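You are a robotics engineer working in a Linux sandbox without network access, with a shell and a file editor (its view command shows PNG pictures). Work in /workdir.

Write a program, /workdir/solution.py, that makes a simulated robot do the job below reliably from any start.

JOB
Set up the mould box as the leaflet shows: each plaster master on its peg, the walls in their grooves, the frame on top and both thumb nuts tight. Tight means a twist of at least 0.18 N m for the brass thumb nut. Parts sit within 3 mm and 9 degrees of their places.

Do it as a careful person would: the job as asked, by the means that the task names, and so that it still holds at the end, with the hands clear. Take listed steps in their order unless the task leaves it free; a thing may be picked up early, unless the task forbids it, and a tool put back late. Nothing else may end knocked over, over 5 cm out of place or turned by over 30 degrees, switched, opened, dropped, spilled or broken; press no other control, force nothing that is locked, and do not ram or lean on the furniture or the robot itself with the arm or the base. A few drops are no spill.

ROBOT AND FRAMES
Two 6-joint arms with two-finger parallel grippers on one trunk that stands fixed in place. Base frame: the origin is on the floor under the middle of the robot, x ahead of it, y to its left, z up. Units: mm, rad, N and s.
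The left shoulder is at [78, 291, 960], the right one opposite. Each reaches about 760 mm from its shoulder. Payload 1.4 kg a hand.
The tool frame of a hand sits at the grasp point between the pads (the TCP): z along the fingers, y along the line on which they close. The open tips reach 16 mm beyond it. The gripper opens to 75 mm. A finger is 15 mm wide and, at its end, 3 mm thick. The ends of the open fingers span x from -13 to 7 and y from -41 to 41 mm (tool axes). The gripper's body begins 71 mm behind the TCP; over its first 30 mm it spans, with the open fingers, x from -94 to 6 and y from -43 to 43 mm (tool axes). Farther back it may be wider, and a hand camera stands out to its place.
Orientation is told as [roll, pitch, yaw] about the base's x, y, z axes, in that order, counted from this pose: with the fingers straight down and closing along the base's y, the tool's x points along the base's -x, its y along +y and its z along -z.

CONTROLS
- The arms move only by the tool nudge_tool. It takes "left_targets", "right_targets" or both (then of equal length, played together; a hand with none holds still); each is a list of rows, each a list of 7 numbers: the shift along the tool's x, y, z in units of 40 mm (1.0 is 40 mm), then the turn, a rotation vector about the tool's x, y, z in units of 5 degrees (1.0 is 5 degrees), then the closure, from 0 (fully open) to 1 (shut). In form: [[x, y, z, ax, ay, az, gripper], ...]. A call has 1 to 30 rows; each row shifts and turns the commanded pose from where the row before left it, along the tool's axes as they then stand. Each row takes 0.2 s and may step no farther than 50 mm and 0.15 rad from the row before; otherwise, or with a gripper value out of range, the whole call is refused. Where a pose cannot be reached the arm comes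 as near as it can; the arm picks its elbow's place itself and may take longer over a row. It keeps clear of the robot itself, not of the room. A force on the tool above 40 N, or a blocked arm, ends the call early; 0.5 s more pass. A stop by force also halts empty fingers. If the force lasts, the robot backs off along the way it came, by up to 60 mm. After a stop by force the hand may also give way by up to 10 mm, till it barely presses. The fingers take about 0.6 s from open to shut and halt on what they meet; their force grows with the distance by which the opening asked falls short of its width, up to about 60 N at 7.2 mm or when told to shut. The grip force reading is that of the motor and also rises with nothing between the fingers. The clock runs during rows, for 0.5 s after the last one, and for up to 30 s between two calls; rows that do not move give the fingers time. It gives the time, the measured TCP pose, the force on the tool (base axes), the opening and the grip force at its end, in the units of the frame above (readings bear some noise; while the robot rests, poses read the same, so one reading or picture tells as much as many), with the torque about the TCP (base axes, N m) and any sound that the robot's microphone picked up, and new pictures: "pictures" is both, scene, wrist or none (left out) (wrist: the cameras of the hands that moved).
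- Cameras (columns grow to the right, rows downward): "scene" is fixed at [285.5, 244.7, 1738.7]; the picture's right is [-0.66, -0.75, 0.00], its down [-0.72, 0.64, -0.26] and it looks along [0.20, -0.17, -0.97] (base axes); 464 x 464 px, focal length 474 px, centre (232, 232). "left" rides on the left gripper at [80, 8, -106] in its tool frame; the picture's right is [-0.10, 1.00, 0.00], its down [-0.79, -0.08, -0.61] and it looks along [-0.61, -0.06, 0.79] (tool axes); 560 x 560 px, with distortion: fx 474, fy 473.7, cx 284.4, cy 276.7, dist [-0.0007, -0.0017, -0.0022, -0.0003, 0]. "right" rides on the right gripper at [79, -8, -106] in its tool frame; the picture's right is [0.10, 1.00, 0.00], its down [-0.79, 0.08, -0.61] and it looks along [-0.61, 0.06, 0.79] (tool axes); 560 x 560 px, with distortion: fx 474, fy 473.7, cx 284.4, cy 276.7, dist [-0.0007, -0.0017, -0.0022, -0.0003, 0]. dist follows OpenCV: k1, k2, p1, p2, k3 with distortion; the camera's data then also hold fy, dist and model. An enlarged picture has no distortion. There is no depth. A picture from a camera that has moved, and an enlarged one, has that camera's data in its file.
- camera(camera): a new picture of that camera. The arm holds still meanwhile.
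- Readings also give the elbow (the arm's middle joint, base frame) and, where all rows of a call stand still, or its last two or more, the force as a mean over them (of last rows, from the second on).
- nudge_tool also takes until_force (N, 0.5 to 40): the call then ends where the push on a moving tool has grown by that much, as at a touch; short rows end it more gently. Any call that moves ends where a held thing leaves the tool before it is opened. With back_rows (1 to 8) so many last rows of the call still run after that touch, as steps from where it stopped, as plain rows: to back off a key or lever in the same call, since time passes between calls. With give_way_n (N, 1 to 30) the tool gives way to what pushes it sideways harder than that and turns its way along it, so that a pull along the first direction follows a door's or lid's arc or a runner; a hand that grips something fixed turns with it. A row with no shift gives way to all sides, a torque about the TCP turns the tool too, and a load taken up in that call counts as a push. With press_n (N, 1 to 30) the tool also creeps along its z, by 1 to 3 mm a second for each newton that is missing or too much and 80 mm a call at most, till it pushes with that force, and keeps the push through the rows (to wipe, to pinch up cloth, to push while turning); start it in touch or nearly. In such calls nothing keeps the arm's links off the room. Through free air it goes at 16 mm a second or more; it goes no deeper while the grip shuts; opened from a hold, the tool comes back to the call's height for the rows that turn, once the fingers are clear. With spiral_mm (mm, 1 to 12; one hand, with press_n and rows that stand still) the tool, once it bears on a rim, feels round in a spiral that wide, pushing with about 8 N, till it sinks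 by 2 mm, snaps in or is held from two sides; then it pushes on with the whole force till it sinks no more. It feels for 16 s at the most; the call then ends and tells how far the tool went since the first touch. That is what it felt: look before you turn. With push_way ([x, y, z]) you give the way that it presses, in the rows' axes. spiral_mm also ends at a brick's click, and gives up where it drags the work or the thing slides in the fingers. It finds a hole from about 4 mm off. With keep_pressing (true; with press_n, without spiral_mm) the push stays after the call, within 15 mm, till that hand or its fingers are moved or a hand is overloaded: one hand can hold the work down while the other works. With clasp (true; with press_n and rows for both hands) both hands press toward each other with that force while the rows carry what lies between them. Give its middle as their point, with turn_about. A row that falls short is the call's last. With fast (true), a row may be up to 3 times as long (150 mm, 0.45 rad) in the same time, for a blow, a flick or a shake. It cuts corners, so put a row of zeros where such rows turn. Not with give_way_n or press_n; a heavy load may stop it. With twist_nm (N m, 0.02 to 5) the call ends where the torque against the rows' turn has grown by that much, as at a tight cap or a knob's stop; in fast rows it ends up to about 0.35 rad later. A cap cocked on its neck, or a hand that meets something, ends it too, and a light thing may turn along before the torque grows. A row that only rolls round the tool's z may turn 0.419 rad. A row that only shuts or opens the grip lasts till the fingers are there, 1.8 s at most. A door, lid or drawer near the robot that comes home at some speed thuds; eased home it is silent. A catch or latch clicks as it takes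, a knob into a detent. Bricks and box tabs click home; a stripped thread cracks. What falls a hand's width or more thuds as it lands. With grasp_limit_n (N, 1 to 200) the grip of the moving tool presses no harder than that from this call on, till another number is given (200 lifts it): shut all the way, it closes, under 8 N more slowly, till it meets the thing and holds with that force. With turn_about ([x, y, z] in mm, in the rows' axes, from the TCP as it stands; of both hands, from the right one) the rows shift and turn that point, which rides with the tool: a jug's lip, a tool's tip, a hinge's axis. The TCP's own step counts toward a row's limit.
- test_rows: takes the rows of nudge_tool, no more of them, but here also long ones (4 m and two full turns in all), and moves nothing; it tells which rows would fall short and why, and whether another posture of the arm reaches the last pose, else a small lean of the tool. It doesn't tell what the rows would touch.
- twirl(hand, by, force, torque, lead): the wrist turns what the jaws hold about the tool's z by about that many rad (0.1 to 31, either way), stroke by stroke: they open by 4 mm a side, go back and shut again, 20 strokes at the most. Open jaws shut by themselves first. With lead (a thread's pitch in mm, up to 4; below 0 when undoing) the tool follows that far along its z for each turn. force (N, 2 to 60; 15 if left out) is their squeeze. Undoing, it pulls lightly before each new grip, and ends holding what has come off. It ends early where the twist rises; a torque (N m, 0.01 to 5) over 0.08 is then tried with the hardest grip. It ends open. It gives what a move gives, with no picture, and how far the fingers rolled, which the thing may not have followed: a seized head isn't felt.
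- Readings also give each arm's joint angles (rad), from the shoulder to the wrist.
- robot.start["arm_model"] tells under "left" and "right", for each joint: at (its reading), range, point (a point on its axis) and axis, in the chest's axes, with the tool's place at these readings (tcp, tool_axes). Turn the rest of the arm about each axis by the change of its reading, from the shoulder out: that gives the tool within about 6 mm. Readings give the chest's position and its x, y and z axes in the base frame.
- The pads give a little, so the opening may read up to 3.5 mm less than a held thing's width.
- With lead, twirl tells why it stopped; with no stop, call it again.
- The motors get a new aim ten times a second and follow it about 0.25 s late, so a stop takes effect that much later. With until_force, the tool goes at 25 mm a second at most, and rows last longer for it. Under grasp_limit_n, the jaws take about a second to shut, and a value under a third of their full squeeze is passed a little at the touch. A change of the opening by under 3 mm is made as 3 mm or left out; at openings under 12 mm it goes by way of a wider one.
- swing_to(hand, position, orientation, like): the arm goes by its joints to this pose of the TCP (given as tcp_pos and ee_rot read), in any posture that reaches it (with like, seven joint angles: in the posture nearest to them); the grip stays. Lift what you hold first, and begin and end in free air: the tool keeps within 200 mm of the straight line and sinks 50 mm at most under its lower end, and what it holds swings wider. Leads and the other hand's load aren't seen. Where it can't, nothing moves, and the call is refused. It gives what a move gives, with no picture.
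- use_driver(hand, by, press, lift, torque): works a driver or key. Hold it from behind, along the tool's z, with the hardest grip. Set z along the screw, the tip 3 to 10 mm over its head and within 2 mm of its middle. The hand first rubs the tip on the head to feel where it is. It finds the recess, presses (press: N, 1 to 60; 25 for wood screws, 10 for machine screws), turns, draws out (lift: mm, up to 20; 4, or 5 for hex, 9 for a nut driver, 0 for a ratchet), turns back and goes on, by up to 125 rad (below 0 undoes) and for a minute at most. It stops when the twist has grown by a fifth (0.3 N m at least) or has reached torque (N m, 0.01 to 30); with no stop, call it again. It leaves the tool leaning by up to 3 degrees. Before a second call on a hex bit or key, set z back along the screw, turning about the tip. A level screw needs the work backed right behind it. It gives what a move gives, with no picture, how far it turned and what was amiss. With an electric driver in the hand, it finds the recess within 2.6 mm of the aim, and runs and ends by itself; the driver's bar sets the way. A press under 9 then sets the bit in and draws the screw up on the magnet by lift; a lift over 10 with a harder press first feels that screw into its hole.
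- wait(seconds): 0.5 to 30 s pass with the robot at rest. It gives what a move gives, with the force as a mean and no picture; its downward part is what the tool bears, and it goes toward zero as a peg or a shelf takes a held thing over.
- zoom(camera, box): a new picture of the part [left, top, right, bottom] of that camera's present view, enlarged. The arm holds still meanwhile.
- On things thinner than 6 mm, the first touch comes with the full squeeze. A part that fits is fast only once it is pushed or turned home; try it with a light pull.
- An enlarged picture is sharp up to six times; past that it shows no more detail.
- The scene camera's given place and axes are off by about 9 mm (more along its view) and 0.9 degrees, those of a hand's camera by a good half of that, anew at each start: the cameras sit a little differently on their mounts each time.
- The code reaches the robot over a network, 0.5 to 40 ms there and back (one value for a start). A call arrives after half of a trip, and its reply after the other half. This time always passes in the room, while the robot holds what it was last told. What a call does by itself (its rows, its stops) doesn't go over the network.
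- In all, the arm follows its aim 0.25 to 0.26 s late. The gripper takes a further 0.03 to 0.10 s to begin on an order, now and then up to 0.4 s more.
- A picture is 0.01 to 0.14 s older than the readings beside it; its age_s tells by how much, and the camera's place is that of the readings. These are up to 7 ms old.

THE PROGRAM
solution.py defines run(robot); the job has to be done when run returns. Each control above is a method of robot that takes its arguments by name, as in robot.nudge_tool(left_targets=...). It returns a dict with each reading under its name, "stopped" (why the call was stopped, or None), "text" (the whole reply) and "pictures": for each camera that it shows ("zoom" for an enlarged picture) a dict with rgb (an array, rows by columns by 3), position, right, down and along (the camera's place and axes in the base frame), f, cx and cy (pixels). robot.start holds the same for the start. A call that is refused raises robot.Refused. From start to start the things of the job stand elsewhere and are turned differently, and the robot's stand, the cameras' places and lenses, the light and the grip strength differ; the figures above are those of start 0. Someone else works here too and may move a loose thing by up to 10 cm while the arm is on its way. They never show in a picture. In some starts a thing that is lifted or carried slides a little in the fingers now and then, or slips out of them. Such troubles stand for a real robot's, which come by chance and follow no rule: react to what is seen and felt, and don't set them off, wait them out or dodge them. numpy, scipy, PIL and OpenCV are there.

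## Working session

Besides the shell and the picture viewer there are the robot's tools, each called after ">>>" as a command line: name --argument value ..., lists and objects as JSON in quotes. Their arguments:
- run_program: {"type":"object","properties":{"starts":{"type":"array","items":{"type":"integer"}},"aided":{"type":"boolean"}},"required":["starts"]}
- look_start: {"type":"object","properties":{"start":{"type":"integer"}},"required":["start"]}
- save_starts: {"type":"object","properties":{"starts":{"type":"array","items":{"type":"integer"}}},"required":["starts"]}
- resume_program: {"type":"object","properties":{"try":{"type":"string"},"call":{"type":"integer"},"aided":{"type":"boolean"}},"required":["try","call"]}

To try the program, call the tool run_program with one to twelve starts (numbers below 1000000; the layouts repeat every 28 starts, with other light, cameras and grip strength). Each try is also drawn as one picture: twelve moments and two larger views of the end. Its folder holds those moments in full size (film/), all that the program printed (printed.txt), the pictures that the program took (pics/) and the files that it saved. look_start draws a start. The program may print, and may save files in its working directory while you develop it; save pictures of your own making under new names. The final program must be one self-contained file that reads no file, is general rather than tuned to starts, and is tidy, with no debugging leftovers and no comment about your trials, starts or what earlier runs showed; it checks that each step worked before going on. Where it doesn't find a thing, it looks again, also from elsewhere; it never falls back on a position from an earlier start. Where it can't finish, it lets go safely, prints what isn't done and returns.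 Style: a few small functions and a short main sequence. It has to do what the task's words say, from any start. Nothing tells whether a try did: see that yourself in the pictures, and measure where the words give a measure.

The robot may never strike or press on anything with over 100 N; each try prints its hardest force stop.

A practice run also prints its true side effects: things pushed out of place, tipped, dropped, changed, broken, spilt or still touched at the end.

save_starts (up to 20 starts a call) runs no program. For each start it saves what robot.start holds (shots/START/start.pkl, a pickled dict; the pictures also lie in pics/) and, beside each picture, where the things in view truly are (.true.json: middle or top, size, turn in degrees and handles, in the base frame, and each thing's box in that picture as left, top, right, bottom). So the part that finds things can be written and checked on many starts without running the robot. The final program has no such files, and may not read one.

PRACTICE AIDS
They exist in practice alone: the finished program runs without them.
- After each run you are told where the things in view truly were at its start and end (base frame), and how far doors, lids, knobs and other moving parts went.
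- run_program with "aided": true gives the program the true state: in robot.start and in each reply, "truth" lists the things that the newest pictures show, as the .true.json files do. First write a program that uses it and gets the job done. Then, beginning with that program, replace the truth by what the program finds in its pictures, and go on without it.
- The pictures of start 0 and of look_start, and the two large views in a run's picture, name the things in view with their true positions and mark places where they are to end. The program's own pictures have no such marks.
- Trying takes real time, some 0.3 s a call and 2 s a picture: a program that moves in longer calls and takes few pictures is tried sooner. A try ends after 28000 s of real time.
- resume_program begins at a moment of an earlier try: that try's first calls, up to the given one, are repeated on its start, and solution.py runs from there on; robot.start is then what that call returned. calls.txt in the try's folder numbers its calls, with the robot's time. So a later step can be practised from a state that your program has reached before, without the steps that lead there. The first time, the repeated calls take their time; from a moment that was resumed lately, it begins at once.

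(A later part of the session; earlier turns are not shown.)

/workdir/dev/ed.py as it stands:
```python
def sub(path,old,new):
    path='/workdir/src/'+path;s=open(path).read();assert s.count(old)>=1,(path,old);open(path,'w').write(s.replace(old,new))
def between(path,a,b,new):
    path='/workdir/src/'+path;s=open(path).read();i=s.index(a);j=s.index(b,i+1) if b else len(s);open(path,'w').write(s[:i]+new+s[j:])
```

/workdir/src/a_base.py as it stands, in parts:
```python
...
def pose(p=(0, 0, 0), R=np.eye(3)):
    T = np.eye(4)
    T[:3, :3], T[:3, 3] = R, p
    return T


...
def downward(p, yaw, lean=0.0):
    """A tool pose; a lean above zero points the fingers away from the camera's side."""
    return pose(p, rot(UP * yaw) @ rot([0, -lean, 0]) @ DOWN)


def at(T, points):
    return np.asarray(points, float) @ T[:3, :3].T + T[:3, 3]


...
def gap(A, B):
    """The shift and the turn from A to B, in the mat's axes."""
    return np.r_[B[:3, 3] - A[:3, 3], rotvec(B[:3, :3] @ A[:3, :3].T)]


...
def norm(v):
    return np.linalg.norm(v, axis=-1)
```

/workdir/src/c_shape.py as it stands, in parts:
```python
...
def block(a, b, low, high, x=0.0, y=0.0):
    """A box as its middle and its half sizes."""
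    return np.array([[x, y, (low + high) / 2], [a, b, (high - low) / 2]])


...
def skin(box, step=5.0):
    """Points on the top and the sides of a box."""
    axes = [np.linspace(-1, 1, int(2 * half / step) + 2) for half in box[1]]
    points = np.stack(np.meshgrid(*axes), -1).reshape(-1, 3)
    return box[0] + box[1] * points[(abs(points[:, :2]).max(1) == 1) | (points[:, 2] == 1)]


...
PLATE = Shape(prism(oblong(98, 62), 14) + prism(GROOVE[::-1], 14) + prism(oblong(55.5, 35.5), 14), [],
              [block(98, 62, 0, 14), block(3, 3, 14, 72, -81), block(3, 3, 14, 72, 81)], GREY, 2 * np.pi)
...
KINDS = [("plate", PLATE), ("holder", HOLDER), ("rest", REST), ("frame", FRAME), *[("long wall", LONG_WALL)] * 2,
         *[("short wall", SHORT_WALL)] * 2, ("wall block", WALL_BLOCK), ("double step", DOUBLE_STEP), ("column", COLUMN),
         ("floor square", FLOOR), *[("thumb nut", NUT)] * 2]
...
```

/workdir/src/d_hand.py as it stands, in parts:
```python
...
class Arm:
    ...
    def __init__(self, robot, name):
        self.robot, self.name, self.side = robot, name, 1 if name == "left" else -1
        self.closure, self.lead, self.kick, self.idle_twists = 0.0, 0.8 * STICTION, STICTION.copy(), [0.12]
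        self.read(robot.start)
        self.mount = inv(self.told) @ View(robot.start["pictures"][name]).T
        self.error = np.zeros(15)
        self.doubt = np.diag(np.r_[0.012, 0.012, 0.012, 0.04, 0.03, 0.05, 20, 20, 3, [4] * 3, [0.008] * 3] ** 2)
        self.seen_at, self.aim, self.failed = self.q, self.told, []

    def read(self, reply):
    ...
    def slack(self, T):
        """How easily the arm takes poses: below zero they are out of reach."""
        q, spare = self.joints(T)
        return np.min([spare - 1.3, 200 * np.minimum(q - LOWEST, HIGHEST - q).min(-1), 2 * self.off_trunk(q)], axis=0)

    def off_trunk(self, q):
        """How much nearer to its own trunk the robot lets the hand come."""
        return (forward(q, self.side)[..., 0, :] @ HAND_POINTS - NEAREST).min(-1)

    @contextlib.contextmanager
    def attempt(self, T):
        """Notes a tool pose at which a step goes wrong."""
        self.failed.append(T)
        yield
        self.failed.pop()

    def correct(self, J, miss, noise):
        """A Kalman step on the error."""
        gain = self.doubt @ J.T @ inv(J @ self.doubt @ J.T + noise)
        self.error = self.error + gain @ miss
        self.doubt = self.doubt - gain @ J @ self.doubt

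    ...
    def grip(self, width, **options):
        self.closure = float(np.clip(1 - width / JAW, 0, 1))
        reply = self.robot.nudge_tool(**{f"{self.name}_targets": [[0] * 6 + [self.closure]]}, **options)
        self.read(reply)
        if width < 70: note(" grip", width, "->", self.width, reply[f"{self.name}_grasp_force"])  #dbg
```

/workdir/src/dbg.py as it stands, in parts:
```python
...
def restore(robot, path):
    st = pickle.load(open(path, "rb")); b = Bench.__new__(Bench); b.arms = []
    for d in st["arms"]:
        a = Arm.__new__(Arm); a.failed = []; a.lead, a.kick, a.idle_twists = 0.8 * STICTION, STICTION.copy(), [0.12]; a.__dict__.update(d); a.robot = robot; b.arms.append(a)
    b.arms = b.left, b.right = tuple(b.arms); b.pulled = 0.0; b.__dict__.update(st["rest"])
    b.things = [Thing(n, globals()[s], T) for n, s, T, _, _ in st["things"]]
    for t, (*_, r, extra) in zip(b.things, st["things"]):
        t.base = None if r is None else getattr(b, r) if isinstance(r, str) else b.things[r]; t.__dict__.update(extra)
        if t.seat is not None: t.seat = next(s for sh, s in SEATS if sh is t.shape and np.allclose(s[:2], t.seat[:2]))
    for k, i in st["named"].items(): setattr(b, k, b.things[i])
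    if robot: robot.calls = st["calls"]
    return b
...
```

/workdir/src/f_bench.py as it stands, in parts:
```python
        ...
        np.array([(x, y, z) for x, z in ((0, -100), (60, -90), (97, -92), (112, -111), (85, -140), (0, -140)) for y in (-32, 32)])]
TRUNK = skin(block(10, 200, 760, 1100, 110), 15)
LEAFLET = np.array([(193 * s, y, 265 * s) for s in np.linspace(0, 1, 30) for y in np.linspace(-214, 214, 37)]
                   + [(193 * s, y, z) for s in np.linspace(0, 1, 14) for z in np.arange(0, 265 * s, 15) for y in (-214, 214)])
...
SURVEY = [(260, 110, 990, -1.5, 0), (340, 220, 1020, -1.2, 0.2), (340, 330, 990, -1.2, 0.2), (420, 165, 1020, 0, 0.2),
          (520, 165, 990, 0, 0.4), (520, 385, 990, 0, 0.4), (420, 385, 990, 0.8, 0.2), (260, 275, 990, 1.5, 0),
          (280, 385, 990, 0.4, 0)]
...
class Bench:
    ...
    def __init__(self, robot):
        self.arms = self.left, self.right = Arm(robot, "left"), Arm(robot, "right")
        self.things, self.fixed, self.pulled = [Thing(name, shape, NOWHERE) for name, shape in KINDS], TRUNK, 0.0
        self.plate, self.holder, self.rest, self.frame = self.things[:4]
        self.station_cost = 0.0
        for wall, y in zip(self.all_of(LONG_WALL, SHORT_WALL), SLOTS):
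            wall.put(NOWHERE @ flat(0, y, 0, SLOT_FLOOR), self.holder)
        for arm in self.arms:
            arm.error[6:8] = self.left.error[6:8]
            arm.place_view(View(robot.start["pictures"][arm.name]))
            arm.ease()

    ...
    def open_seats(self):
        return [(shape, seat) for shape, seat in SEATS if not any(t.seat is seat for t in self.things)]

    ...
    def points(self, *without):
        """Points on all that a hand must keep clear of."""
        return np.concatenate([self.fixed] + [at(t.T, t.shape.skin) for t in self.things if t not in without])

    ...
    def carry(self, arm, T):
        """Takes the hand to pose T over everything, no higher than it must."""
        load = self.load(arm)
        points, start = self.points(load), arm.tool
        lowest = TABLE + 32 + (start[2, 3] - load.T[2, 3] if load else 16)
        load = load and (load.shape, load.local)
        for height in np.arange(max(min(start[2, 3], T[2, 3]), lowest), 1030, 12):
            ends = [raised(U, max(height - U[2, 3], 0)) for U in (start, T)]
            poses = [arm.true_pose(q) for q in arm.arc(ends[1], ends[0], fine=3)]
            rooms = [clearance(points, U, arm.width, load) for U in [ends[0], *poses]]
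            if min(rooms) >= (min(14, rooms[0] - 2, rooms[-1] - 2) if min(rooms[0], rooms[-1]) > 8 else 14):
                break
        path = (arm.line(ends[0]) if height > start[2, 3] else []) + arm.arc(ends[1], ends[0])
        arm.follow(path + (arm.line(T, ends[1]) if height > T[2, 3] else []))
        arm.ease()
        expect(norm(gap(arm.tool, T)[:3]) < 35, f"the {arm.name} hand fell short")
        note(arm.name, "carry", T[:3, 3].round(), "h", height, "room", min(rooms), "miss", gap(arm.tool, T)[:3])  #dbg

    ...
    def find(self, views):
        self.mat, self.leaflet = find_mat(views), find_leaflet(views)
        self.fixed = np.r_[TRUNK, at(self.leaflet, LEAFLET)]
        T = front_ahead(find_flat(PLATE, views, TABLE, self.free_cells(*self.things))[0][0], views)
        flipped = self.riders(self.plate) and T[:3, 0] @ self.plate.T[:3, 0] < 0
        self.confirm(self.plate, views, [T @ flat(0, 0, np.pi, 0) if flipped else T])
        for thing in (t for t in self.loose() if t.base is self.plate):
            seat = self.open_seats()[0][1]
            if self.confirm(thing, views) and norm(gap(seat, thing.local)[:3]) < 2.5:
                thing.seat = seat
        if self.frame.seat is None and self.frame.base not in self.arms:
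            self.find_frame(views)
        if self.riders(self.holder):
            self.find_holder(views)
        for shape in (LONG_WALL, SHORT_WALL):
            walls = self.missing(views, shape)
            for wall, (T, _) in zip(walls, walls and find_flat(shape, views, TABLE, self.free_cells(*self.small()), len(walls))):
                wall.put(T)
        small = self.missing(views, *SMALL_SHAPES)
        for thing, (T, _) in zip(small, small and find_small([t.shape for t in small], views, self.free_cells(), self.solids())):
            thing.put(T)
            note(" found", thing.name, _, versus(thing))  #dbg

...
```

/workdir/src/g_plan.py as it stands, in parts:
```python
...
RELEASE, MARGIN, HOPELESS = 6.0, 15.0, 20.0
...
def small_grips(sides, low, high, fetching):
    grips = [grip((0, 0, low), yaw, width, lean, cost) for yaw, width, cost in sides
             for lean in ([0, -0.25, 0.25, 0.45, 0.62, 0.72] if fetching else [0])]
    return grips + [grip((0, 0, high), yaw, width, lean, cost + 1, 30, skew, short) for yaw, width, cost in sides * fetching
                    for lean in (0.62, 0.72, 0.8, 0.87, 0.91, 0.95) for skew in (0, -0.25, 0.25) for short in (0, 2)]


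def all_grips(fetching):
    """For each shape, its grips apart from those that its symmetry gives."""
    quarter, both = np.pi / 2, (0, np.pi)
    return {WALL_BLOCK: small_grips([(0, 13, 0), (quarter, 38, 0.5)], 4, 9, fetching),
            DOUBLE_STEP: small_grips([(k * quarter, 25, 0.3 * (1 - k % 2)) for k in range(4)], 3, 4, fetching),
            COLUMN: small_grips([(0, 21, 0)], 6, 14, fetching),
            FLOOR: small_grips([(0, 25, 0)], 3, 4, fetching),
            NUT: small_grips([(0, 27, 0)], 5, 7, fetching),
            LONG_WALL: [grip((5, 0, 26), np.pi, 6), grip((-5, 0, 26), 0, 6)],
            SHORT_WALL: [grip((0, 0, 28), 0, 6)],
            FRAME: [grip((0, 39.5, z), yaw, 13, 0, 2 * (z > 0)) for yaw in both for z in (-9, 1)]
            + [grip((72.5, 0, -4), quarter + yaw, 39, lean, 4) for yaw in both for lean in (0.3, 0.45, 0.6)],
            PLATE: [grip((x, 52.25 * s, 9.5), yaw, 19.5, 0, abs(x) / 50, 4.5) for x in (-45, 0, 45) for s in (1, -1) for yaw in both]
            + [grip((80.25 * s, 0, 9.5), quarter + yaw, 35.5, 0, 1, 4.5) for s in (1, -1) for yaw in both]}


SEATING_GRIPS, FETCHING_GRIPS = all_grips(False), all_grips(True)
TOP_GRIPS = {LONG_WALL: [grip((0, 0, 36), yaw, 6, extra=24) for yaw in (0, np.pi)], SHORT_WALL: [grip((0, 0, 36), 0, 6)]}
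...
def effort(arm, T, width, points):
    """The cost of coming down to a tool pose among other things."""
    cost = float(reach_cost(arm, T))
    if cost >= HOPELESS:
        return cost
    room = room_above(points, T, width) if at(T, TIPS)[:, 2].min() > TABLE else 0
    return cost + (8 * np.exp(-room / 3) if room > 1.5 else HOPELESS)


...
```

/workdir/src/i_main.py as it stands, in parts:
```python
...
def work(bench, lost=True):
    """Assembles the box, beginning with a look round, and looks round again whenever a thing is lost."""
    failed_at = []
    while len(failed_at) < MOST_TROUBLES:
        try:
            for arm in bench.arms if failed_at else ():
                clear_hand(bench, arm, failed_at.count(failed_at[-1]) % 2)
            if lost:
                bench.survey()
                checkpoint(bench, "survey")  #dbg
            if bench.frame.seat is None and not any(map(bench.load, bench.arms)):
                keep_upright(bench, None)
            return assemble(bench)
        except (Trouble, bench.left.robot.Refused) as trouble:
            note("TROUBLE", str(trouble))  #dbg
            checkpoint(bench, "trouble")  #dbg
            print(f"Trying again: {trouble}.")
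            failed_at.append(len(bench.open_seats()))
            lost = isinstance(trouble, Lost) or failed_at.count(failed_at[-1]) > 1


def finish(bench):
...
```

```bash
cd /workdir && cat src/h_skills.py src/h_znuts.py
```

```text
# ---------------------------------------------------------------- seeing from near by

IN_HAND, FRAME_IN_HAND = (1.0, 0.3, 1.5, 0.008, 0.03, 0.015), (1.0, 0.5, 1.5, 0.03, 0.03, 0.015)


def sight(bench, view, thing, reach, spread=STANDING, others=()):
    """Corrects a thing's pose by a view, with other guesses if it fits poorly; tells whether it shows."""
    T, score = bench.fit(thing, thing.T, [view], spread, reach)
    enough, loyalty = (0.6, 0.12) if thing is bench.plate else (SEEN, 0.03)
    if score < 0.75 and others:
        U, other = best(bench.fit(thing, U, [view], spread, reach) for U in others)
        T, score = (U, other) if other > score + loyalty else (T, score)
    note(" sight", thing.name, gap(thing.T, T)[:3], np.degrees(gap(thing.T, T)[3:]), "s", score, versus(Thing(thing.name, thing.shape, T)))  #dbg
    show(view, [(thing.shape, T)], bench.solids(thing))  #dbg
    if score > enough:
        thing.put(T, thing.base)
    return score > enough


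def seek(bench, view, thing, reach=5):
    """Finds a thing near the place where it was; the plate may be too well hidden to tell."""
    others = [thing.T @ flat(x, y, 0, 0) for x, y in (np.r_[ring(7, 6), ring(14, 12)] if thing is bench.plate else ring(8, 6))]
    if thing.shape in SMALL_SHAPES:
        others += [thing.T @ flat(0, 0, turn, 0) for turn in np.arange(np.pi / 4, thing.shape.period - 0.01, np.pi / 4)]
    if thing is bench.plate and visible_edges(PLATE, thing.T, view, bench.solids(thing)).sum() < 45:
        note(" plate hidden")  #dbg
        return sight(bench, view, thing, 3)
    expect(sight(bench, view, thing, reach, others=others), f"the {thing.name} is not where it was", Lost)


def slid_poses(arm, T, along, down, turns):
    """A load's pose T after it has slid in the fingers in each of these ways, and how unlikely that is."""
    pad = arm.tool @ pose(PAD)
    ahead = np.cross(pad[:3, 1], -UP)
    ways = np.array(list(itertools.product(along, down, turns)))
    turned = {turn: nudged(pad, [0, 0, 0, 0, turn, 0]) @ inv(pad) @ T for turn in turns}
    return np.array([pose(x * ahead - z * UP) @ turned[turn] for x, z, turn in ways]), abs(ways) @ [0.1, 0.006, 0.7]


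def fit_load(bench, arm, view):
    """Finds by its edges how the load lies in the fingers."""
    thing = bench.load(arm)
    spread = FRAME_IN_HAND if thing is bench.frame else IN_HAND
    T, score = bench.fit(thing, thing.T, [view], spread, 2.5)
    if score < (0.65 if thing.shape in SMALL_SHAPES else 0.93):
        turns = (0,) if thing.shape in SMALL_SHAPES else (0, -0.12, 0.12) + (-0.3, 0.3) * (score < 0.7)
        guesses = slid_poses(arm, thing.T, (0,), (0, 3, 6, 9, 13), turns)[0]
        U, other = best(bench.fit(thing, U, [view], spread, 2.5) for U in guesses)
        note(" SLID" if other > max(0.6, score + 0.08) else " slid?", gap(thing.T, U)[:3], np.degrees(gap(thing.T, U)[3:]), "s", score, other)  #dbg
        if other > max(0.6, score + 0.08):
            T, score = U, other
    note(" load", thing.name, gap(thing.T, T)[:3], np.degrees(gap(thing.T, T)[3:]), "s", score, versus(Thing(thing.name, thing.shape, T)))  #dbg
    show(view, [(thing.shape, T)], bench.solids(thing))  #dbg
    if score > SEEN:
        thing.put(T, arm)


def relief(view, points):
    """The picture's slopes at each set of points, scaled so that the product of two sets tells their likeness."""
    gy, gx = np.gradient(cv2.GaussianBlur(np.log(view.rgb.astype("f4").mean(2) + 10), (0, 0), 1.5))
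    slope = np.dstack([gx, gy]) / (np.hypot(gx, gy)[..., None] + 0.01)
    values = view.sample(slope, view.project(points)).reshape(*points.shape[:-2], -1)
    values -= values.mean(-1, keepdims=True)
    return values / (norm(values)[..., None] + 1e-9)


def note_looks(thing, view):
    """Notes the pattern of a small load's face."""
    points = np.concatenate([skin(box + [[0], [0.4]], 0.8) for box in thing.shape.boxes])
    points = points[view.shows(at(thing.T, points), [box_planes(thing.T, box) for box in thing.shape.boxes])]
    points = np.random.default_rng(0).permutation(points)[:900]
    thing.looks = thing.local, points, relief(view, at(thing.T, points))


def track_load(arm, thing, view):
    """Finds by its pattern how a small load has slid since it was taken."""
    first, points, pattern = thing.looks
    poses, unlikely = slid_poses(arm, arm.tool @ first, np.arange(-3, 4) * 0.6, np.arange(-2, 24) * 0.5, np.arange(-3, 4) * 0.07)
    likeness = relief(view, points @ poses[:, :3, :3].transpose(0, 2, 1) + poses[:, None, :3, 3]) @ pattern
    k = np.argmax(likeness - unlikely)
    note(" load" if unlikely[k] < 0.01 else " load SLID", thing.name, gap(arm.tool @ first, poses[k])[:3], np.degrees(gap(arm.tool @ first, poses[k])[3:]), "ncc", likeness[k], likeness[unlikely.argmin()], versus(Thing(thing.name, thing.shape, poses[k])))  #dbg
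    if likeness[k] > 0.3:
        thing.put(poses[k], arm)
    show(view, [(thing.shape, thing.T)], ())  #dbg


def check_load(bench, arm, view):
    """Makes sure that the hand still holds its load, and finds out how it lies in the fingers."""
    thing = bench.load(arm)
    expect(arm.width > thing.width - 3, f"the {thing.name} slipped out of the fingers", Lost)
    if thing.looks:
        return track_load(arm, thing, view)
    fit_load(bench, arm, view)
    if thing.shape in SMALL_SHAPES:
        note_looks(thing, view)


# ---------------------------------------------------------------- picking and placing

def come_over(bench, arm, T):
    bench.park(bench.other(arm))
    arm.closure = 0.0
    bench.carry(arm, raised(T, 55))


def come_down(bench, plan, guide):
    """Lowers the open fingers round a thing, with a last look at it or at what it rides on."""
    thing, arm, g = plan.thing, plan.arm, plan.grip
    points, T = bench.points(thing), thing.T @ g.T
    extra = max(g.extra * np.array([1, 0.8, 0.6]), key=lambda e: min(room_above(points, T, g.width + e), e / 2 + 0.1))
    top = PLATE_TOP if thing is bench.plate else thing.shape.size[2]
    least = max(top + 5 - at(g.T, TIPS)[:, 2].min(), 11)
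    height = next((h for h in np.arange(least, 32, 7) if clearance(points, raised(T, h), g.width + extra) > 7), 32)
    arm.closure = 1 - min(g.width + extra, JAW) / JAW
    arm.go(raised(T, height), 12)
    arm.settle(raised(T, height), PAD, (1.5, 4.0, 0.03), 3)
    seek(bench, arm.look(), guide, 3)
    T = thing.T @ g.T
    arm.settle(raised(T, height - 2), PAD, (min(extra / 7, 1.8), 4.0, 0.025), 4)
    arm.go(raised(T, 1), 5)
    if thing is bench.plate and gap(T, arm.tool)[2] > 2.5:
        arm.stir(raised(T, -2), 0.03)
    arm.settle(T, PAD, (1.8, 1.3, 0.03), 3)


def grasp(bench, plan, force):
    """Shuts the fingers on a thing where it stands, and returns its pose in the hand."""
    thing, arm, g = plan.thing, plan.arm, plan.grip
    note("GRASP", thing.name, arm.name, "cost", plan.cost, "at", thing.T[:2, 3], "lean", np.arccos(-g.T[2, 2]), "to", plan.goal[:2, 3])  #dbg
    thing.put(plan.start, thing.base)
    come_over(bench, arm, thing.T @ g.T)
    seek(bench, arm.look(), thing)
    moved = gap(plan.start, thing.T)
    expect(norm(moved[:3]) < 8 and (thing.shape.period < 1 or abs(moved[5]) < 0.15), f"the {thing.name} has moved")
    come_down(bench, plan, thing)
    miss = inv(arm.tool @ pose(PAD)) @ thing.T @ g.T @ pose(PAD)
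    arm.grip(0, grasp_limit_n=force)
    note("  grasp miss", miss[:3, 3], np.degrees(rotvec(miss[:3, :3])))  #dbg
    expect(abs(arm.width - g.width) < 3.5, f"the fingers missed the {thing.name}", Lost)
    thing.width = arm.width
    squared = pose(PAD + miss[:3, 3] * [1, 0, 1], rot(rotvec(miss[:3, :3]) * [0, 1, 0]))
    return squared @ pose(-PAD) @ inv(g.held)


def pick(bench, plan):
    """Takes a thing and lifts it a little."""
    thing, arm = plan.thing, plan.arm
    thing.local, thing.base = grasp(bench, plan, 25 if thing.shape in SMALL_SHAPES else 45), arm
    thing.looks = None
    arm.go(raised(arm.tool, 24), 12)
    check_load(bench, arm, arm.look())


def let_go(arm, thing, T, base=None, extra=RELEASE):
    """Eases the arm, opens the fingers and lifts them off."""
    thing.put(T, base)
    arm.ease()
    arm.grip(arm.width + extra + 0.5)
    arm.go(raised(arm.tool, 40), 14)


def put_down(bench, plan):
    """Stands the load on what lies under the plan's goal."""
    thing, arm, level = plan.thing, plan.arm, plan.goal[2, 3]
    bench.carry(arm, raised(plan.goal @ inv(thing.local), 26))
    check_load(bench, arm, arm.look())
    arm.go(raised(plan.goal @ inv(thing.local), 13), 8)
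    arm.settle(raised(plan.goal @ inv(thing.local), 10), thing.local[:3, 3], (4, 4, 0.03), 3)
    check_load(bench, arm, arm.look())
    for depth in (1.5, 4):
        if thing.T[2, 3] > level + 1:
            arm.go(raised(levelled(thing.T, level) @ inv(thing.local), -depth), 3, False)
            note("  put at height", thing.T[2, 3] - level, "tilt", np.degrees(np.arccos(min(thing.T[2, 2], 1))))  #dbg
    let_go(arm, thing, levelled(thing.T, level), extra=16)


def slide(bench, plan, body):
    """Slides a body over the table."""
    arm = plan.arm
    grasp(bench, plan, 55)
    held, whole = inv(body.T) @ arm.tool, gap(body.T, plan.goal)
    poses = slides(body.T, plan.goal, int(norm(whole[:3]) / 12 + abs(whole[5]) / 0.1) + 3)
    arm.follow([arm.towards(T @ held) for T in poses[1:]], False)
    note("  slid; miss", gap(arm.tool, plan.goal @ held)[:3], np.degrees(gap(arm.tool, plan.goal @ held)[3:]), "F", arm.push)  #dbg
    let_go(arm, body, levelled(arm.tool @ inv(held), TABLE), extra=min(plan.grip.extra, 12))
    arm.grip(JAW)
    seek(bench, arm.look(), plan.thing)


# ---------------------------------------------------------------- seating

BESIDE = (0, 4)
RIMS = {SHORT_WALL: WALL_TOP, LONG_WALL: PLATE_TOP, FRAME: STUD_TOP, NUT: STUD_TOP}


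def off_seat(bench, thing, seat):
    """The shift and the turn of a thing from its seat."""
    return gap(np.eye(4), inv(bench.plate.T @ seat) @ thing.T)


def height_over(bench, thing, seat):
    """How high the highest corner of a thing's foot is over its seat."""
    foot = np.c_[oblong(*thing.shape.size[:2]), np.zeros(4)]
    return at(inv(bench.plate.T @ seat) @ thing.T, foot)[:, 2].max()


def over_seat(bench, arm, seat, height, offset=(0, 0)):
    """The tool pose that holds the load at a height over its seat, shifted along the tool's x and y."""
    return pose(arm.tool[:3, :2] @ offset) @ raised(bench.plate.T @ seat, height) @ inv(bench.load(arm).local)


def observe(bench, arm):
    view = arm.look()
    check_load(bench, arm, view)
    seek(bench, view, bench.plate, 4)


def line_up(bench, arm, seat, rim, offset):
    """Brings the load to just above a rim, in line with its seat."""
    thing = bench.load(arm)
    above = rim + 2.7 + thing.shape.size[0] / 45
    arm.go(over_seat(bench, arm, seat, above + 4, offset))
    observe(bench, arm)
    arm.settle(over_seat(bench, arm, seat, above, offset), thing.local[:3, 3], (0.5, 1.3, 0.01), 5)
    note("  before", off_seat(bench, thing, seat)[:3], np.degrees(off_seat(bench, thing, seat)[3:]))  #dbg


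def lower_in(bench, arm, seat):
    """Lowers the load past the rim of its seat, stirring where it catches, and returns the offset that let it in.

    One try lands beside the seat on purpose, to tell by touch how low the load hangs in the fingers.
    """
    thing = bench.load(arm)
    rim = RIMS.get(thing.shape, PEG_TOP) - seat[2, 3]
    bench.carry(arm, over_seat(bench, arm, seat, rim + 30))
    observe(bench, arm)
    for attempt, offset in enumerate(((0, 0), (0, 0), BESIDE, (0, 0), (1, 0), (-1, 0), (2, 0), (-2, 0))):
        line_up(bench, arm, seat, rim, offset)
        arm.go(over_seat(bench, arm, seat, rim - 5.5, offset), 3, False)
        note("  landed", off_seat(bench, thing, seat)[:3], np.degrees(off_seat(bench, thing, seat)[3:]), rim - height_over(bench, thing, seat))  #dbg
        if height_over(bench, thing, seat) > rim - 3.5 and offset != BESIDE:
            arm.stir(over_seat(bench, arm, seat, rim - 5.5, offset), 0.035 + 0.004 * attempt)
        observe(bench, arm)
        off = off_seat(bench, thing, seat)
        note("  TRY", attempt, thing.name, off[:3], np.degrees(off[3:]), "depth", rim - height_over(bench, thing, seat), "F", arm.push[:3])  #dbg
        beside = offset == BESIDE and norm(off[:2]) > 2
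        if height_over(bench, thing, seat) < rim - 2.8 and not beside:
            return offset[0], 0
        if off[2] > rim + 1.5 or beside and off[2] > rim - 2.8:
            thing.put(raised(thing.T, rim - off[2]), arm)
    raise Trouble(f"the {thing.name} would not go in")


def press_home(bench, arm, seat, offset):
    """Presses the load down to its seat; where it sticks, it is lifted and lined up anew."""
    thing = bench.load(arm)

    def sticks():
        return height_over(bench, thing, seat) > 2.8 or off_seat(bench, thing, seat)[2] > 1.5

    for attempt in range(4):
        if attempt or norm(off_seat(bench, thing, seat)[:2]) > 2.5 + abs(offset[0]):
            line_up(bench, arm, seat, 6, offset)
        arm.go(over_seat(bench, arm, seat, -4, offset), 6, False)
        if sticks():
            note("  stuck at", height_over(bench, thing, seat), off_seat(bench, thing, seat)[:3])  #dbg
            arm.stir(over_seat(bench, arm, seat, -6, offset), 0.03 + 0.005 * attempt)
            observe(bench, arm)
        note("  down", off_seat(bench, thing, seat)[:3], np.degrees(off_seat(bench, thing, seat)[3:]), "F", arm.push[:3])  #dbg
        if not sticks() or attempt and height_over(bench, thing, seat) < 4:
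            return
    raise Trouble(f"the {thing.name} would not go down")


def in_place(bench, view, thing):
    """Looks how a part sits on the plate; tells whether it shows in its seat."""
    wall = thing.shape in (LONG_WALL, SHORT_WALL)
    thing.put(bench.plate.T @ thing.seat, bench.plate)
    leaning = [nudged(thing.T, [0, 0, 0, roll, 0, 0]) for roll in (-0.23, -0.11, 0.11, 0.23) if thing.shape is LONG_WALL]
    seen = sight(bench, view, thing, 3, (0.7, 0.4, 1.0, 0.1, 0.02, 0.005) if wall else (1.5, 1.5, 1.5, 0.03, 0.03, 0.05), leaning)
    off = off_seat(bench, thing, thing.seat)
    note("  SITS", thing.name, seen, off[:3], np.degrees(off[3:]), versus(thing))  #dbg
    if thing.shape is not LONG_WALL:
        thing.local = thing.seat
    return seen and (wall or norm(off[:3]) < 2.8)


def straighten(bench, wall):
    """Shuts the fingers on the top of a wall that leans in its groove, which stands it upright."""
    wall.put(bench.plate.T @ wall.seat, bench.plate)
    plan = cheapest(ways(bench, wall, wall.T, TOP_GRIPS))
    note("STRAIGHTEN", wall.name, plan.cost)  #dbg
    expect(plan.cost < HOPELESS, f"a leaning {wall.name} is out of reach")
    wall.put(plan.start, bench.plate)
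    come_over(bench, plan.arm, wall.T @ plan.grip.T)
    seek(bench, plan.arm.look(), bench.plate)
    come_down(bench, plan, bench.plate)
    plan.arm.grip(0, grasp_limit_n=10)
    let_go(plan.arm, wall, bench.plate.T @ wall.seat, bench.plate, 14)
    return plan.arm.look()


def keep_upright(bench, view):
    """Straightens the long walls on the plate, unless a view shows them upright."""
    for wall in (t for t in bench.all_of(LONG_WALL) if t.seat is not None):
        for tries in itertools.count():
            if view and in_place(bench, view, wall) and abs(wall.T[2, 1]) < 0.07:
                break
            expect(tries < 3, "a long wall will not stand upright")
            view = straighten(bench, wall)
            seek(bench, view, bench.plate)


def seat_part(bench, plan, seat):
    """Puts the load in its seat, lets go and looks how it sits."""
    thing, arm = plan.thing, plan.arm
    turned = inv(bench.plate.T) @ plan.goal
    press_home(bench, arm, turned, lower_in(bench, arm, turned))
    let_go(arm, thing, bench.plate.T @ seat, bench.plate)
    thing.seat = seat
    view = arm.look()
    sight(bench, view, bench.plate, 4)
    note("SEATED", thing.name)  #dbg
    if not in_place(bench, view, thing):
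        thing.seat, thing.local = None, seat
        raise Lost(f"the {thing.name} is not in its seat")
    if bench.frame.seat is None:
        keep_upright(bench, view)


# ---------------------------------------------------------------- the thumb nuts

FREE_TURNS, MOST_TURNS, SNUG, TIGHT, ROUND_NUT = 5.0, 8.0, 0.13, 0.26, 50.0


def on_nut(nut, yaw, dz=0.0):
    return flat(*nut.T[:2, 3], yaw, nut.T[2, 3] + dz) @ SEATING_GRIPS[NUT][0].T


def widest_stroke(bench, arm, nut):
    """The yaws at which an arm's widest clockwise stroke on a nut begins and ends."""
    points = bench.points(nut)

    def free(yaw):
        return min(arm.slack(on_nut(nut, yaw, dz)) for dz in (-30, 15)) > 3 and clearance(points, on_nut(nut, yaw, 3), ROUND_NUT) > 6

    run = max((list(run) for ok, run in itertools.groupby(np.arange(3.4, -3.4, -0.1), free) if ok), key=len, default=[0])
    return run[0], run[-1]


def round_nut(arm, nut, start, end, dz=0.0):
    return np.array([arm.towards(on_nut(nut, yaw, dz)) for yaw in np.linspace(start, end, int(abs(end - start) / 0.125) + 2)])


def take_nut(bench, arm, nut, yaw):
    """Shuts the fingers on a nut that they stand round; where the nut has moved, so has the plate."""
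    view = arm.look()
    sight(bench, view, bench.plate, 3)
    local, was = nut.local, nut.T
    seek(bench, view, nut)
    bench.plate.put(pose(gap(was, nut.T)[:3]) @ bench.plate.T)
    nut.local = local
    nutline(bench, arm, nut, nut.seat, "nut")  #dbg
    arm.settle(on_nut(nut, yaw), PAD, (1.0, 1.3, 0.03), 4)
    arm.grip(0, grasp_limit_n=55)
    expect(abs(arm.width - 26.5) < 3, "the fingers missed a thumb nut", Lost)


def stroke(arm, nut, yaw, last, twist):
    """Turns a nut toward the last yaw or till it takes a twist, pressing the plate to the table; returns the yaw reached."""
    depth, felt = 0.0, [0.0, 0.0 if nut.turns < FREE_TURNS - 1 else 0.1]
    while yaw > last + 0.01 and nut.twist < twist:
        press, step = (24, 0.15) if max(felt[-2:]) > 0.08 else (12, 0.6)
        while arm.push[2] < press - 5 and depth < 2.2 * press:
            depth += min(press - arm.push[2], 15)
            arm.grind(round_nut(arm, nut, yaw, yaw, -depth))
        step = min(step, yaw - last)
        arm.grind(round_nut(arm, nut, yaw, yaw - step, -depth))
        yaw, nut.turns = yaw - step, nut.turns + step / (2 * np.pi)
        if nut.turns < FREE_TURNS - 1:
            arm.idle_twists.append(arm.push[5])
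        felt.append(arm.push[5] - np.median(arm.idle_twists))
        nut.twist = min(felt[-2:]) if len(felt) > 3 else 0.0
    note("  NUT turns", nut.turns, "depth", depth, "F", arm.push[:3], "idle", np.median(arm.idle_twists), (np.array(felt[2:]) * 100).astype(int))  #dbg
    arm.ease()
    arm.grip(ROUND_NUT)
    nut.local = raised(nut.seat, -min(nut.turns, THREAD))
    return yaw


def screw(bench, nut, turns, twist):
    """Screws a nut down, stroke by stroke, till it has made so many turns or takes a twist."""
    strokes = {arm: widest_stroke(bench, arm, nut) for arm in bench.arms}
    arm = max(strokes, key=lambda a: np.ptp(strokes[a]))
    first, last = strokes[arm]
    note("NUT", arm.name, first, last)  #dbg
    expect(first > last, "a thumb nut is out of reach")
    come_over(bench, arm, on_nut(nut, first))
    seek(bench, arm.look(), bench.plate)
    arm.closure = 1 - ROUND_NUT / JAW
    arm.go(on_nut(nut, first, 18))
    arm.go(on_nut(nut, first), 6)
    while True:
        take_nut(bench, arm, nut, first)
        yaw = stroke(arm, nut, first, max(last, first - 2 * np.pi * (turns - nut.turns)), twist)
        if nut.twist >= twist or nut.turns > turns - 0.02:
            return arm.go(raised(arm.tool, 40), 14)
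        arm.follow(round_nut(arm, nut, yaw, first)[1:])


def tighten(bench):
    """Runs both nuts down before either is drawn tight, since one alone would lever the frame up."""
    a, b = bench.all_of(NUT)
    for nut, turns, twist in ((a, FREE_TURNS, SNUG), (b, MOST_TURNS, SNUG), (a, MOST_TURNS, TIGHT), (b, MOST_TURNS, TIGHT)):
        if nut.twist < twist and nut.turns < turns - 0.02:
            screw(bench, nut, turns, twist)
            checkpoint(bench, "screwed")  #dbg
        if turns == MOST_TURNS and nut.twist < twist:
            nut.turns = FREE_TURNS
            raise Trouble("a thumb nut does not draw tight")
```

```bash
cd /workdir && for f in dev/ed.py dev/t2.py dev/sim.py dev/lib.py dev/t18.py dev/tfind.py dev/e15.py dev/k.sh dev/f.sh dev/truth.py; do echo "#### $f"; cat $f; done; ls runs | tail -30
```

```text
#### dev/ed.py
def sub(path,old,new):
    path='/workdir/src/'+path;s=open(path).read();assert s.count(old)>=1,(path,old);open(path,'w').write(s.replace(old,new))
def between(path,a,b,new):
    path='/workdir/src/'+path;s=open(path).read();i=s.index(a);j=s.index(b,i+1) if b else len(s);open(path,'w').write(s[:i]+new+s[j:])
#### dev/t2.py
# the real planner with mock skills
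exec(open('/workdir/dev/sim.py').read())
def d(T): return '(%d,%d,%d)'%(*T[:2,3],np.degrees(yaw_of(T)))
def lean(g): return round(float(np.arccos(-g.T[2,2])),2)
def nm(t): return ''.join(w[0] for w in t.name.split())
def checkpoint(*a): pass
def pick(b,p): pass
def put_down(b,p):
    out.append('%s>%s%s%s'%(nm(p.thing),p.arm.name[0],' l%g'%lean(p.grip) if lean(p.grip)>.7 else '',' c%.0f'%p.cost if p.cost>8 else ''));p.thing.put(p.goal)
def slide(b,p,body):
    out.append('DRAG %s %s%s'%(nm(body),p.arm.name[0],d(p.goal) if body is b.plate else '%.0f'%norm(gap(body.T,p.goal)[:3])));body.put(p.goal)
def seat_part(b,p,seat):
    if p.cost>7: out.append('%s:%s%.0f%s'%(nm(p.thing),p.arm.name[0].upper(),p.cost,' LEAN%g'%lean(p.grip) if lean(p.grip) else ''))
    p.thing.put(b.plate.T@seat,b.plate);p.thing.seat=seat
def tighten(b):
    out.append('N '+' '.join('%.1f'%max(np.ptp(widest_stroke(b,a,n)) for a in b.arms) for n in b.all_of(NUT)))
def trial(s,b):
    global out
    t0=time.time();out=[]
    try: assemble(b)
    except Trouble as e: out.append('TROUBLE '+str(e))
    print(s,'%.0fs'%(time.time()-t0),'; '.join(out),flush=True)
if __name__=='__main__':
  for s in sys.argv[1:]:
    trial(s,bench_of(int(s)) if s.isdigit() else restore(None,glob.glob('/workdir/runs/'+s)[0]))
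#### dev/sim.py
# a bench from the true state, without a robot
exec(open('/workdir/dev/lib.py').read());exec(open('/workdir/dev/truth.py').read())
OFF=np.array([-12.3,15.3])
def ideal(name):
    a=Arm.__new__(Arm);a.name=name;a.side=1 if name=='left' else -1;a.error=np.zeros(15);a.error[6:8]=OFF;a.width=75.;a.failed=[];a.q=a.joints(downward((240,380*a.side,960),0))[0];return a
def bench_of(s,tr=None):
    b=Bench.__new__(Bench);b.arms=b.left,b.right=ideal('left'),ideal('right');tr=tr or truth(s)
    b.things=[Thing(n,sh,NOWHERE) for n,sh in KINDS];b.plate,b.holder,b.rest,b.frame=b.things[:4];b.pulled=b.station_cost=0.
    def P(t,z=TABLE): return flat(*(t['centre'][:2]+OFF),np.radians(t.get('yaw',0)),z)
    def F(k): return [t for t in tr if k in t['name']]
    b.plate.put(P(F('plate')[0]))
    fr=(F('clamping')+F('rest'))[0];b.rest.put(P(fr));b.frame.put(P(fr,TABLE+14))
    W=F('mould wall');pl=np.array([t['centre'][:2] for t in W])+OFF;L=np.array(['long' in t['name'] for t in W]);x,y=pl[L].mean(0)-pl[~L].mean(0)
    b.holder.put(flat(*pl.mean(0),np.arctan2(-x,y)))
    for w,y in zip(b.all_of(LONG_WALL,SHORT_WALL),SLOTS): w.put(b.holder.T@flat(0,y,0,SLOT_FLOOR),b.holder)
    for k,sh in zip(('wall block','double step','column','floor sq','nut'),SMALL_SHAPES):
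        for t,th in zip(F(k),b.all_of(sh)): th.put(P(t))
    near=min(t.T[0,3] for t in b.things if t.T[0,3]>0);b.mat=np.array([[300 if near>335 else 250 if near>285 else 200,-440],[750,610.]])
    far=max(t.T[0,3]+t.shape.size[1] for t in b.things);b.leaflet=flat(max(far+15,b.mat[0,0]+360),170);b.fixed=np.r_[TRUNK,at(b.leaflet,LEAFLET)]
    return b
#### dev/lib.py
import sys,glob,pickle,cv2,numpy as np,os,time
exec(''.join(open(f).read() for f in sorted(glob.glob('/workdir/src/[a-z]_*.py'))))
np.set_printoptions(precision=2, suppress=True, linewidth=200)
def note(*a): pass
def load(R,n):
    d=pickle.load(open(f'{R}/v{n:03d}.pkl','rb'));K=d['K'];T=d['T']
    v=View(dict(rgb=cv2.imread(f'{R}/v{n:03d}.png')[:,:,::-1].copy(),f=K[0,0],fy=K[1,1],cx=K[0,2]+.5,cy=K[1,2]+.5,dist=d['dist'],position=T[:3,3],right=T[:3,0],down=T[:3,1],along=T[:3,2]))
    v.d=d;v.n=n;v.width=d['width'];return v
def tri(obs):
    A=np.zeros((3,3));b=np.zeros(3);L=[]
    for v,p in obs:
        d=v.T[:3,:3]@v.rays([p])[0];d/=norm(d);M=np.eye(3)-np.outer(d,d);A+=M;b+=M@v.T[:3,3];L.append((M,v.T[:3,3]))
    X=np.linalg.solve(A,b);return X,np.array([norm(M@(X-c)) for M,c in L])
def rect(v,T,x0,x1,y0,y1,s):
    X,Y=np.meshgrid(np.arange(x0,x1,1/s),np.arange(y1,y0,-1/s))
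    P=at(T,np.stack([X,Y,0*X],-1));u=v.project(P)
    return cv2.remap(v.rgb,u.astype('f4'),None,cv2.INTER_CUBIC)[:,:,::-1].copy()
sys.path.insert(0,'/workdir/dev')
from pl import *

def overlay(v,items,solids=(),box=None,k=1):
    im=v.rgb[:,:,::-1].copy();o=np.zeros(2)
    if box is not None:
        o=np.array(box[:2]).astype(int).clip(0,560-box[2]);im=im[o[1]:o[1]+box[2],o[0]:o[0]+box[2]]
    im=cv2.resize(im,None,fx=k,fy=k,interpolation=cv2.INTER_CUBIC)
    for sh,T in items:
        for q in (v.project(at(T,sh.edges[visible_edges(sh,T,v,solids),0]))-o+.5)*k-.5: cv2.circle(im,tuple((q*16).round().astype(int).tolist()),10,(0,0,255),-1,cv2.LINE_AA,4)
    return im
def dbg_funcs():
    src=open('/workdir/src/dbg.py').read();a=src.index('def restore');b=src.index('def show')
    exec(src[a:b],globals())
dbg_funcs();_MOVES=[]
#### dev/t18.py
exec(open('/workdir/dev/tfind.py').read().split("if __name__")[0])
def lettering(T, views):
    strip = at(T, np.stack(np.meshgrid(np.arange(-40, 40), np.arange(-56, -47), [PLATE_TOP]), -1).reshape(-1, 3))
    studs = [box_planes(T, box + [[0], [3]]) for box in PLATE.boxes[1:]]
    greys = [v.sample(v.rgb, v.project(strip)).mean(-1).reshape(9, 80) for v in views if v.shows(strip, studs).all()]
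    return [round(float(g[:, 20:60].mean() / np.r_[g[:, :15], g[:, 65:]].mean() - 1),2) for g in greys]
for R in sorted(glob.glob('runs/03[35]_*')+glob.glob('runs/034_start4[124689]')):
    s=int(R.split('start')[-1]);V=views(R);b=restore(None,R+'/ck_62.pkl')
    t=[t for t in truth(s%28) if 'plate' in t['name']][0];T=b.plate.T
    if abs(wrap(yaw_of(T)-np.radians(t['yaw'])))>1: T=T@flat(0,0,np.pi,0)
    print(R[-11:],[lettering(U,V) for U in (T, T @ flat(0, 0, np.pi, 0))],flush=True)
#### dev/tfind.py
exec(open('/workdir/dev/lib.py').read());exec(open('/workdir/dev/truth.py').read())
KEY={"long wall": "long mould", "short wall": "short mould", "frame": "clamping"}
def cmp(TR,th):
    c=[t for t in TR if KEY.get(th.name,th.name) in t['name']];T=th.T;per=th.shape.period;name=''.join(w[0] for w in th.name.split())
    if not c: return f'{name}:?'
    t=min(c,key=lambda t:norm(T[:2,3]-t['centre'][:2]));d=T[:2,3]-t['centre'][:2]-[-12,15]
    a=np.degrees(wrap(yaw_of(T)-np.radians(t['yaw']),per))
    return f"{name}!! {d[0]:.0f},{d[1]:.0f},{a:.0f}" if norm(d)>4 or (abs(a)>6 and per>1) else ''
def views(R):
    n=[n for n in range(23) if os.path.exists(f'{R}/v{n:03d}.pkl')];new=not R.split('/')[-1].startswith('012')
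    M={'left':load(R,11).d['mount'],'right':load(R,21).d['mount']} if not new else None
    if new:
        b=restore(None,sorted(glob.glob(R+'/ck_*.pkl'),key=lambda f:int(f.split('_')[-1][:-4]))[0]);M={a.name:a.mount for a in b.arms}
    V=[load(R,n) for n in ([*range(2,11),*range(12,21)] if not new else range(2,20))]
    for v in V: v.hide_hand(M[v.d['name']],75)
    for v in V: mat_pose(v)
    return V
def blank():
    b=Bench.__new__(Bench);b.arms=();b.things=[Thing(n,s,NOWHERE) for n,s in KINDS];b.plate,b.holder,b.rest,b.frame=b.things[:4];[w.put(NOWHERE@flat(0,y,0,SLOT_FLOOR),b.holder) for w,y in zip(b.things[4:8],SLOTS)];return b
if __name__=='__main__':
  for R in sys.argv[1:]:
    s=int(R.split('start')[-1]);V=views(R);t0=time.time();TR=truth(s%28);b=blank();b.find(V);t1=time.time()
    sc=[b.fit(t,t.T,nearest_views(V,t.T),STANDING,4)[1] for t in b.things if t is not b.rest]
    print(s,' '.join('%.0f'%(100*x) for x in sc),' '.join(cmp(TR,t) for t in b.things).strip(),f'{t1-t0:.0f}s',flush=True)
#### dev/e15.py
MOST_TROUBLES=4
#### dev/k.sh
#!/bin/bash
# k.sh run [from to] : key lines, or all lines between two calls
d=$(ls -d /workdir/runs/$1* | head -1)
if [ -z "$2" ]; then grep -E "GRASP|TRY|SITS|STRAIGHT|TROUBLE|TEXT|STOP|SLID|stuck|unseen|slid;|NOGRID|NUT|RECOVER" $d/log.txt | grep -v "head pan" | cut -c1-${W:-150}
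else awk -v a=$2 -v b=$3 '$1>=a && $1<=b' $d/log.txt | grep -v -E "${X:-pulse|CHECK|head pan}" | cut -c1-${W:-150}; fi
#### dev/f.sh
#!/bin/bash
# f.sh run k : the log from the last GRASP before the k-th TROUBLE up to it
d=$(ls -d /workdir/runs/$1 | head -1)
n=$(grep -n TROUBLE $d/log.txt | sed -n ${2}p | cut -d: -f1); m=$(head -$n $d/log.txt | grep -n -E "GRASP|STRAIGHTEN" | tail -1 | cut -d: -f1)
sed -n "${m},${n}p" $d/log.txt | grep -v -E "${X:-CHECK}" | tail -${N:-40} | cut -c1-${W:-130}
#### dev/truth.py
import json,glob
def truth(s):
    out={}
    for f in sorted(glob.glob(f'/workdir/shots/{s}/pics/*.true.json')):
        for t in json.load(open(f))['things']:
            if 'size' in t: out[(t['name'],tuple(t.get('centre',[0])))]=t
    return list(out.values())
033_start33
033_start34
033_start35
033_start36
033_start37
033_start38
033_start39
034_start40
034_start41
034_start42
034_start43
034_start44
034_start45
034_start46
034_start47
034_start48
034_start49
034_start50
034_start51
035_start40
035_start43
035_start45
035_start47
035_start51
035_start52
035_start53
035_start54
035_start55
035_start56
036_start52
```

```bash
cd /workdir && cat > /tmp/e1.py <<'EOF'
exec(open('/workdir/dev/ed.py').read())
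between('d_hand.py','    @contextlib.contextmanager','    def correct','''    def failures(self, T):
        """How often a step went wrong over or under a tool pose."""
        return sum(norm(gap(T, U)[:2]) < 20 and norm(gap(T, U)[3:]) < 0.22 for U in self.failed)

''')
sub('d_hand.py','self.seen_at, self.aim, self.failed = self.q, self.told, []','self.seen_at, self.aim, self.sent_to, self.failed = self.q, self.told, self.told, []')
sub('f_bench.py','''        points, start = self.points(load), arm.tool
''','''        points, start, arm.sent_to = self.points(load), arm.tool, T
''')
sub('f_bench.py','TRUNK = skin(block(10, 200, 760, 1100, 110), 15)\n','')
sub('f_bench.py','for name, shape in KINDS], TRUNK, 0.0','for name, shape in KINDS], np.zeros((0, 3)), 0.0')
sub('f_bench.py','self.fixed = np.r_[TRUNK, at(self.leaflet, LEAFLET)]','self.fixed = at(self.leaflet, LEAFLET)')
sub('g_plan.py','''    return cost + (8 * np.exp(-room / 3) if room > 1.5 else HOPELESS)''','''    return cost + (8 * np.exp(-room / 3) + min(2.5 * arm.failures(T), 5) if room > 1.5 else HOPELESS)''')
sub('g_plan.py','([0, -0.25, 0.25, 0.45, 0.62, 0.72] if fetching','([0, -0.25, 0.25, -0.45, 0.45, -0.62, 0.62, 0.72] if fetching')
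between('g_plan.py','            PLATE: [grip((x, 52.25','SEATING_GRIPS, FETCHING','''            PLATE: [grip((x * s, y * s, 9.5), turn + yaw, width, lean, abs(x) / 60 + 4 * lean, 4.5)
                    for x, y, turn, width in [(x, 52.25, 0, 19.5) for x in (-45, 0, 45)] + [(80.25, 0, quarter, 35.5)]
                    for s in (1, -1) for yaw in both for lean in (0, 0.3, 0.55)]}


''')
sub('i_main.py','''            failed_at.append(len(bench.open_seats()))
''','''            failed_at.append(len(bench.open_seats()))
            for arm in bench.arms:
                arm.failed.append(arm.sent_to)
''')
sub('dbg.py','a.failed = [];','a.failed = []; a.sent_to = np.eye(4);')
EOF
python3 /tmp/e1.py; sed -i 's/np.r_\[TRUNK,at(b.leaflet,LEAFLET)\]/at(b.leaflet,LEAFLET)/' dev/sim.py
cat > /tmp/t1.py <<'EOF'
exec(open('/workdir/dev/sim.py').read())
for R in sorted(glob.glob('/workdir/runs/035_*')):
    b=restore(None,R+'/ck_62.pkl')
    print(R[-8:],[[int(a.slack(downward((x, y * a.side, z), yaw * a.side, lean))) for x,y,z,yaw,lean in SURVEY+[(240,380,960,0,0)]] for a in b.arms])
EOF
python3 /tmp/t1.py; python3 dev/t2.py 035_start55/ck_62.pkl 035_start53/ck_62.pkl 035_start52/ck_317.pkl
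```

```text
_start40 [[29, 30, 41, 15, 16, 30, 46, 27, 32, -31], [37, 34, 44, 27, 26, 31, 53, 32, 38, -40]]
_start43 [[27, 28, 41, 12, 14, 30, 45, 27, 31, -28], [27, 23, 34, 15, 20, 24, 41, 25, 28, -25]]
_start45 [[30, 31, 44, 15, 14, 30, 48, 29, 34, -29], [17, 13, 25, 0, 8, 13, 27, 19, 18, -8]]
_start47 [[38, 39, 51, 26, 23, 39, 57, 33, 40, -43], [28, 24, 35, 15, 20, 24, 41, 25, 28, -25]]
_start51 [[25, 27, 39, 9, 12, 27, 42, 26, 30, -25], [35, 32, 43, 24, 24, 30, 51, 31, 36, -34]]
_start52 [[33, 35, 48, 17, 15, 33, 51, 30, 37, -34], [18, 13, 25, -3, 5, 9, 25, 18, 18, -7]]
_start53 [[36, 38, 50, 23, 21, 38, 55, 32, 39, -41], [32, 28, 39, 21, 23, 28, 47, 28, 33, -32]]
_start54 [[10, 11, 26, -18, -5, 12, 21, 15, 16, -3], [29, 25, 35, 16, 19, 21, 40, 25, 29, -25]]
_start55 [[9, 10, 25, -22, -6, 10, 19, 14, 15, -6], [33, 29, 40, 21, 23, 27, 47, 30, 33, -34]]
_start56 [[26, 27, 40, 11, 15, 31, 44, 25, 30, -28], [22, 18, 29, 6, 13, 18, 33, 21, 23, -17]]
035_start55/ck_62.pkl 80s c>r; fs>l; tn>r; wb>l; DRAG p l(400,80,75); ds>l; f:R12 LEAN0.3; tn>r; N 4.1 4.1
035_start53/ck_62.pkl 33s DRAG p l(400,120,64); DRAG h l73; TROUBLE a part is out of reach
035_start52/ck_317.pkl 3s TROUBLE a part is out of reach
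```

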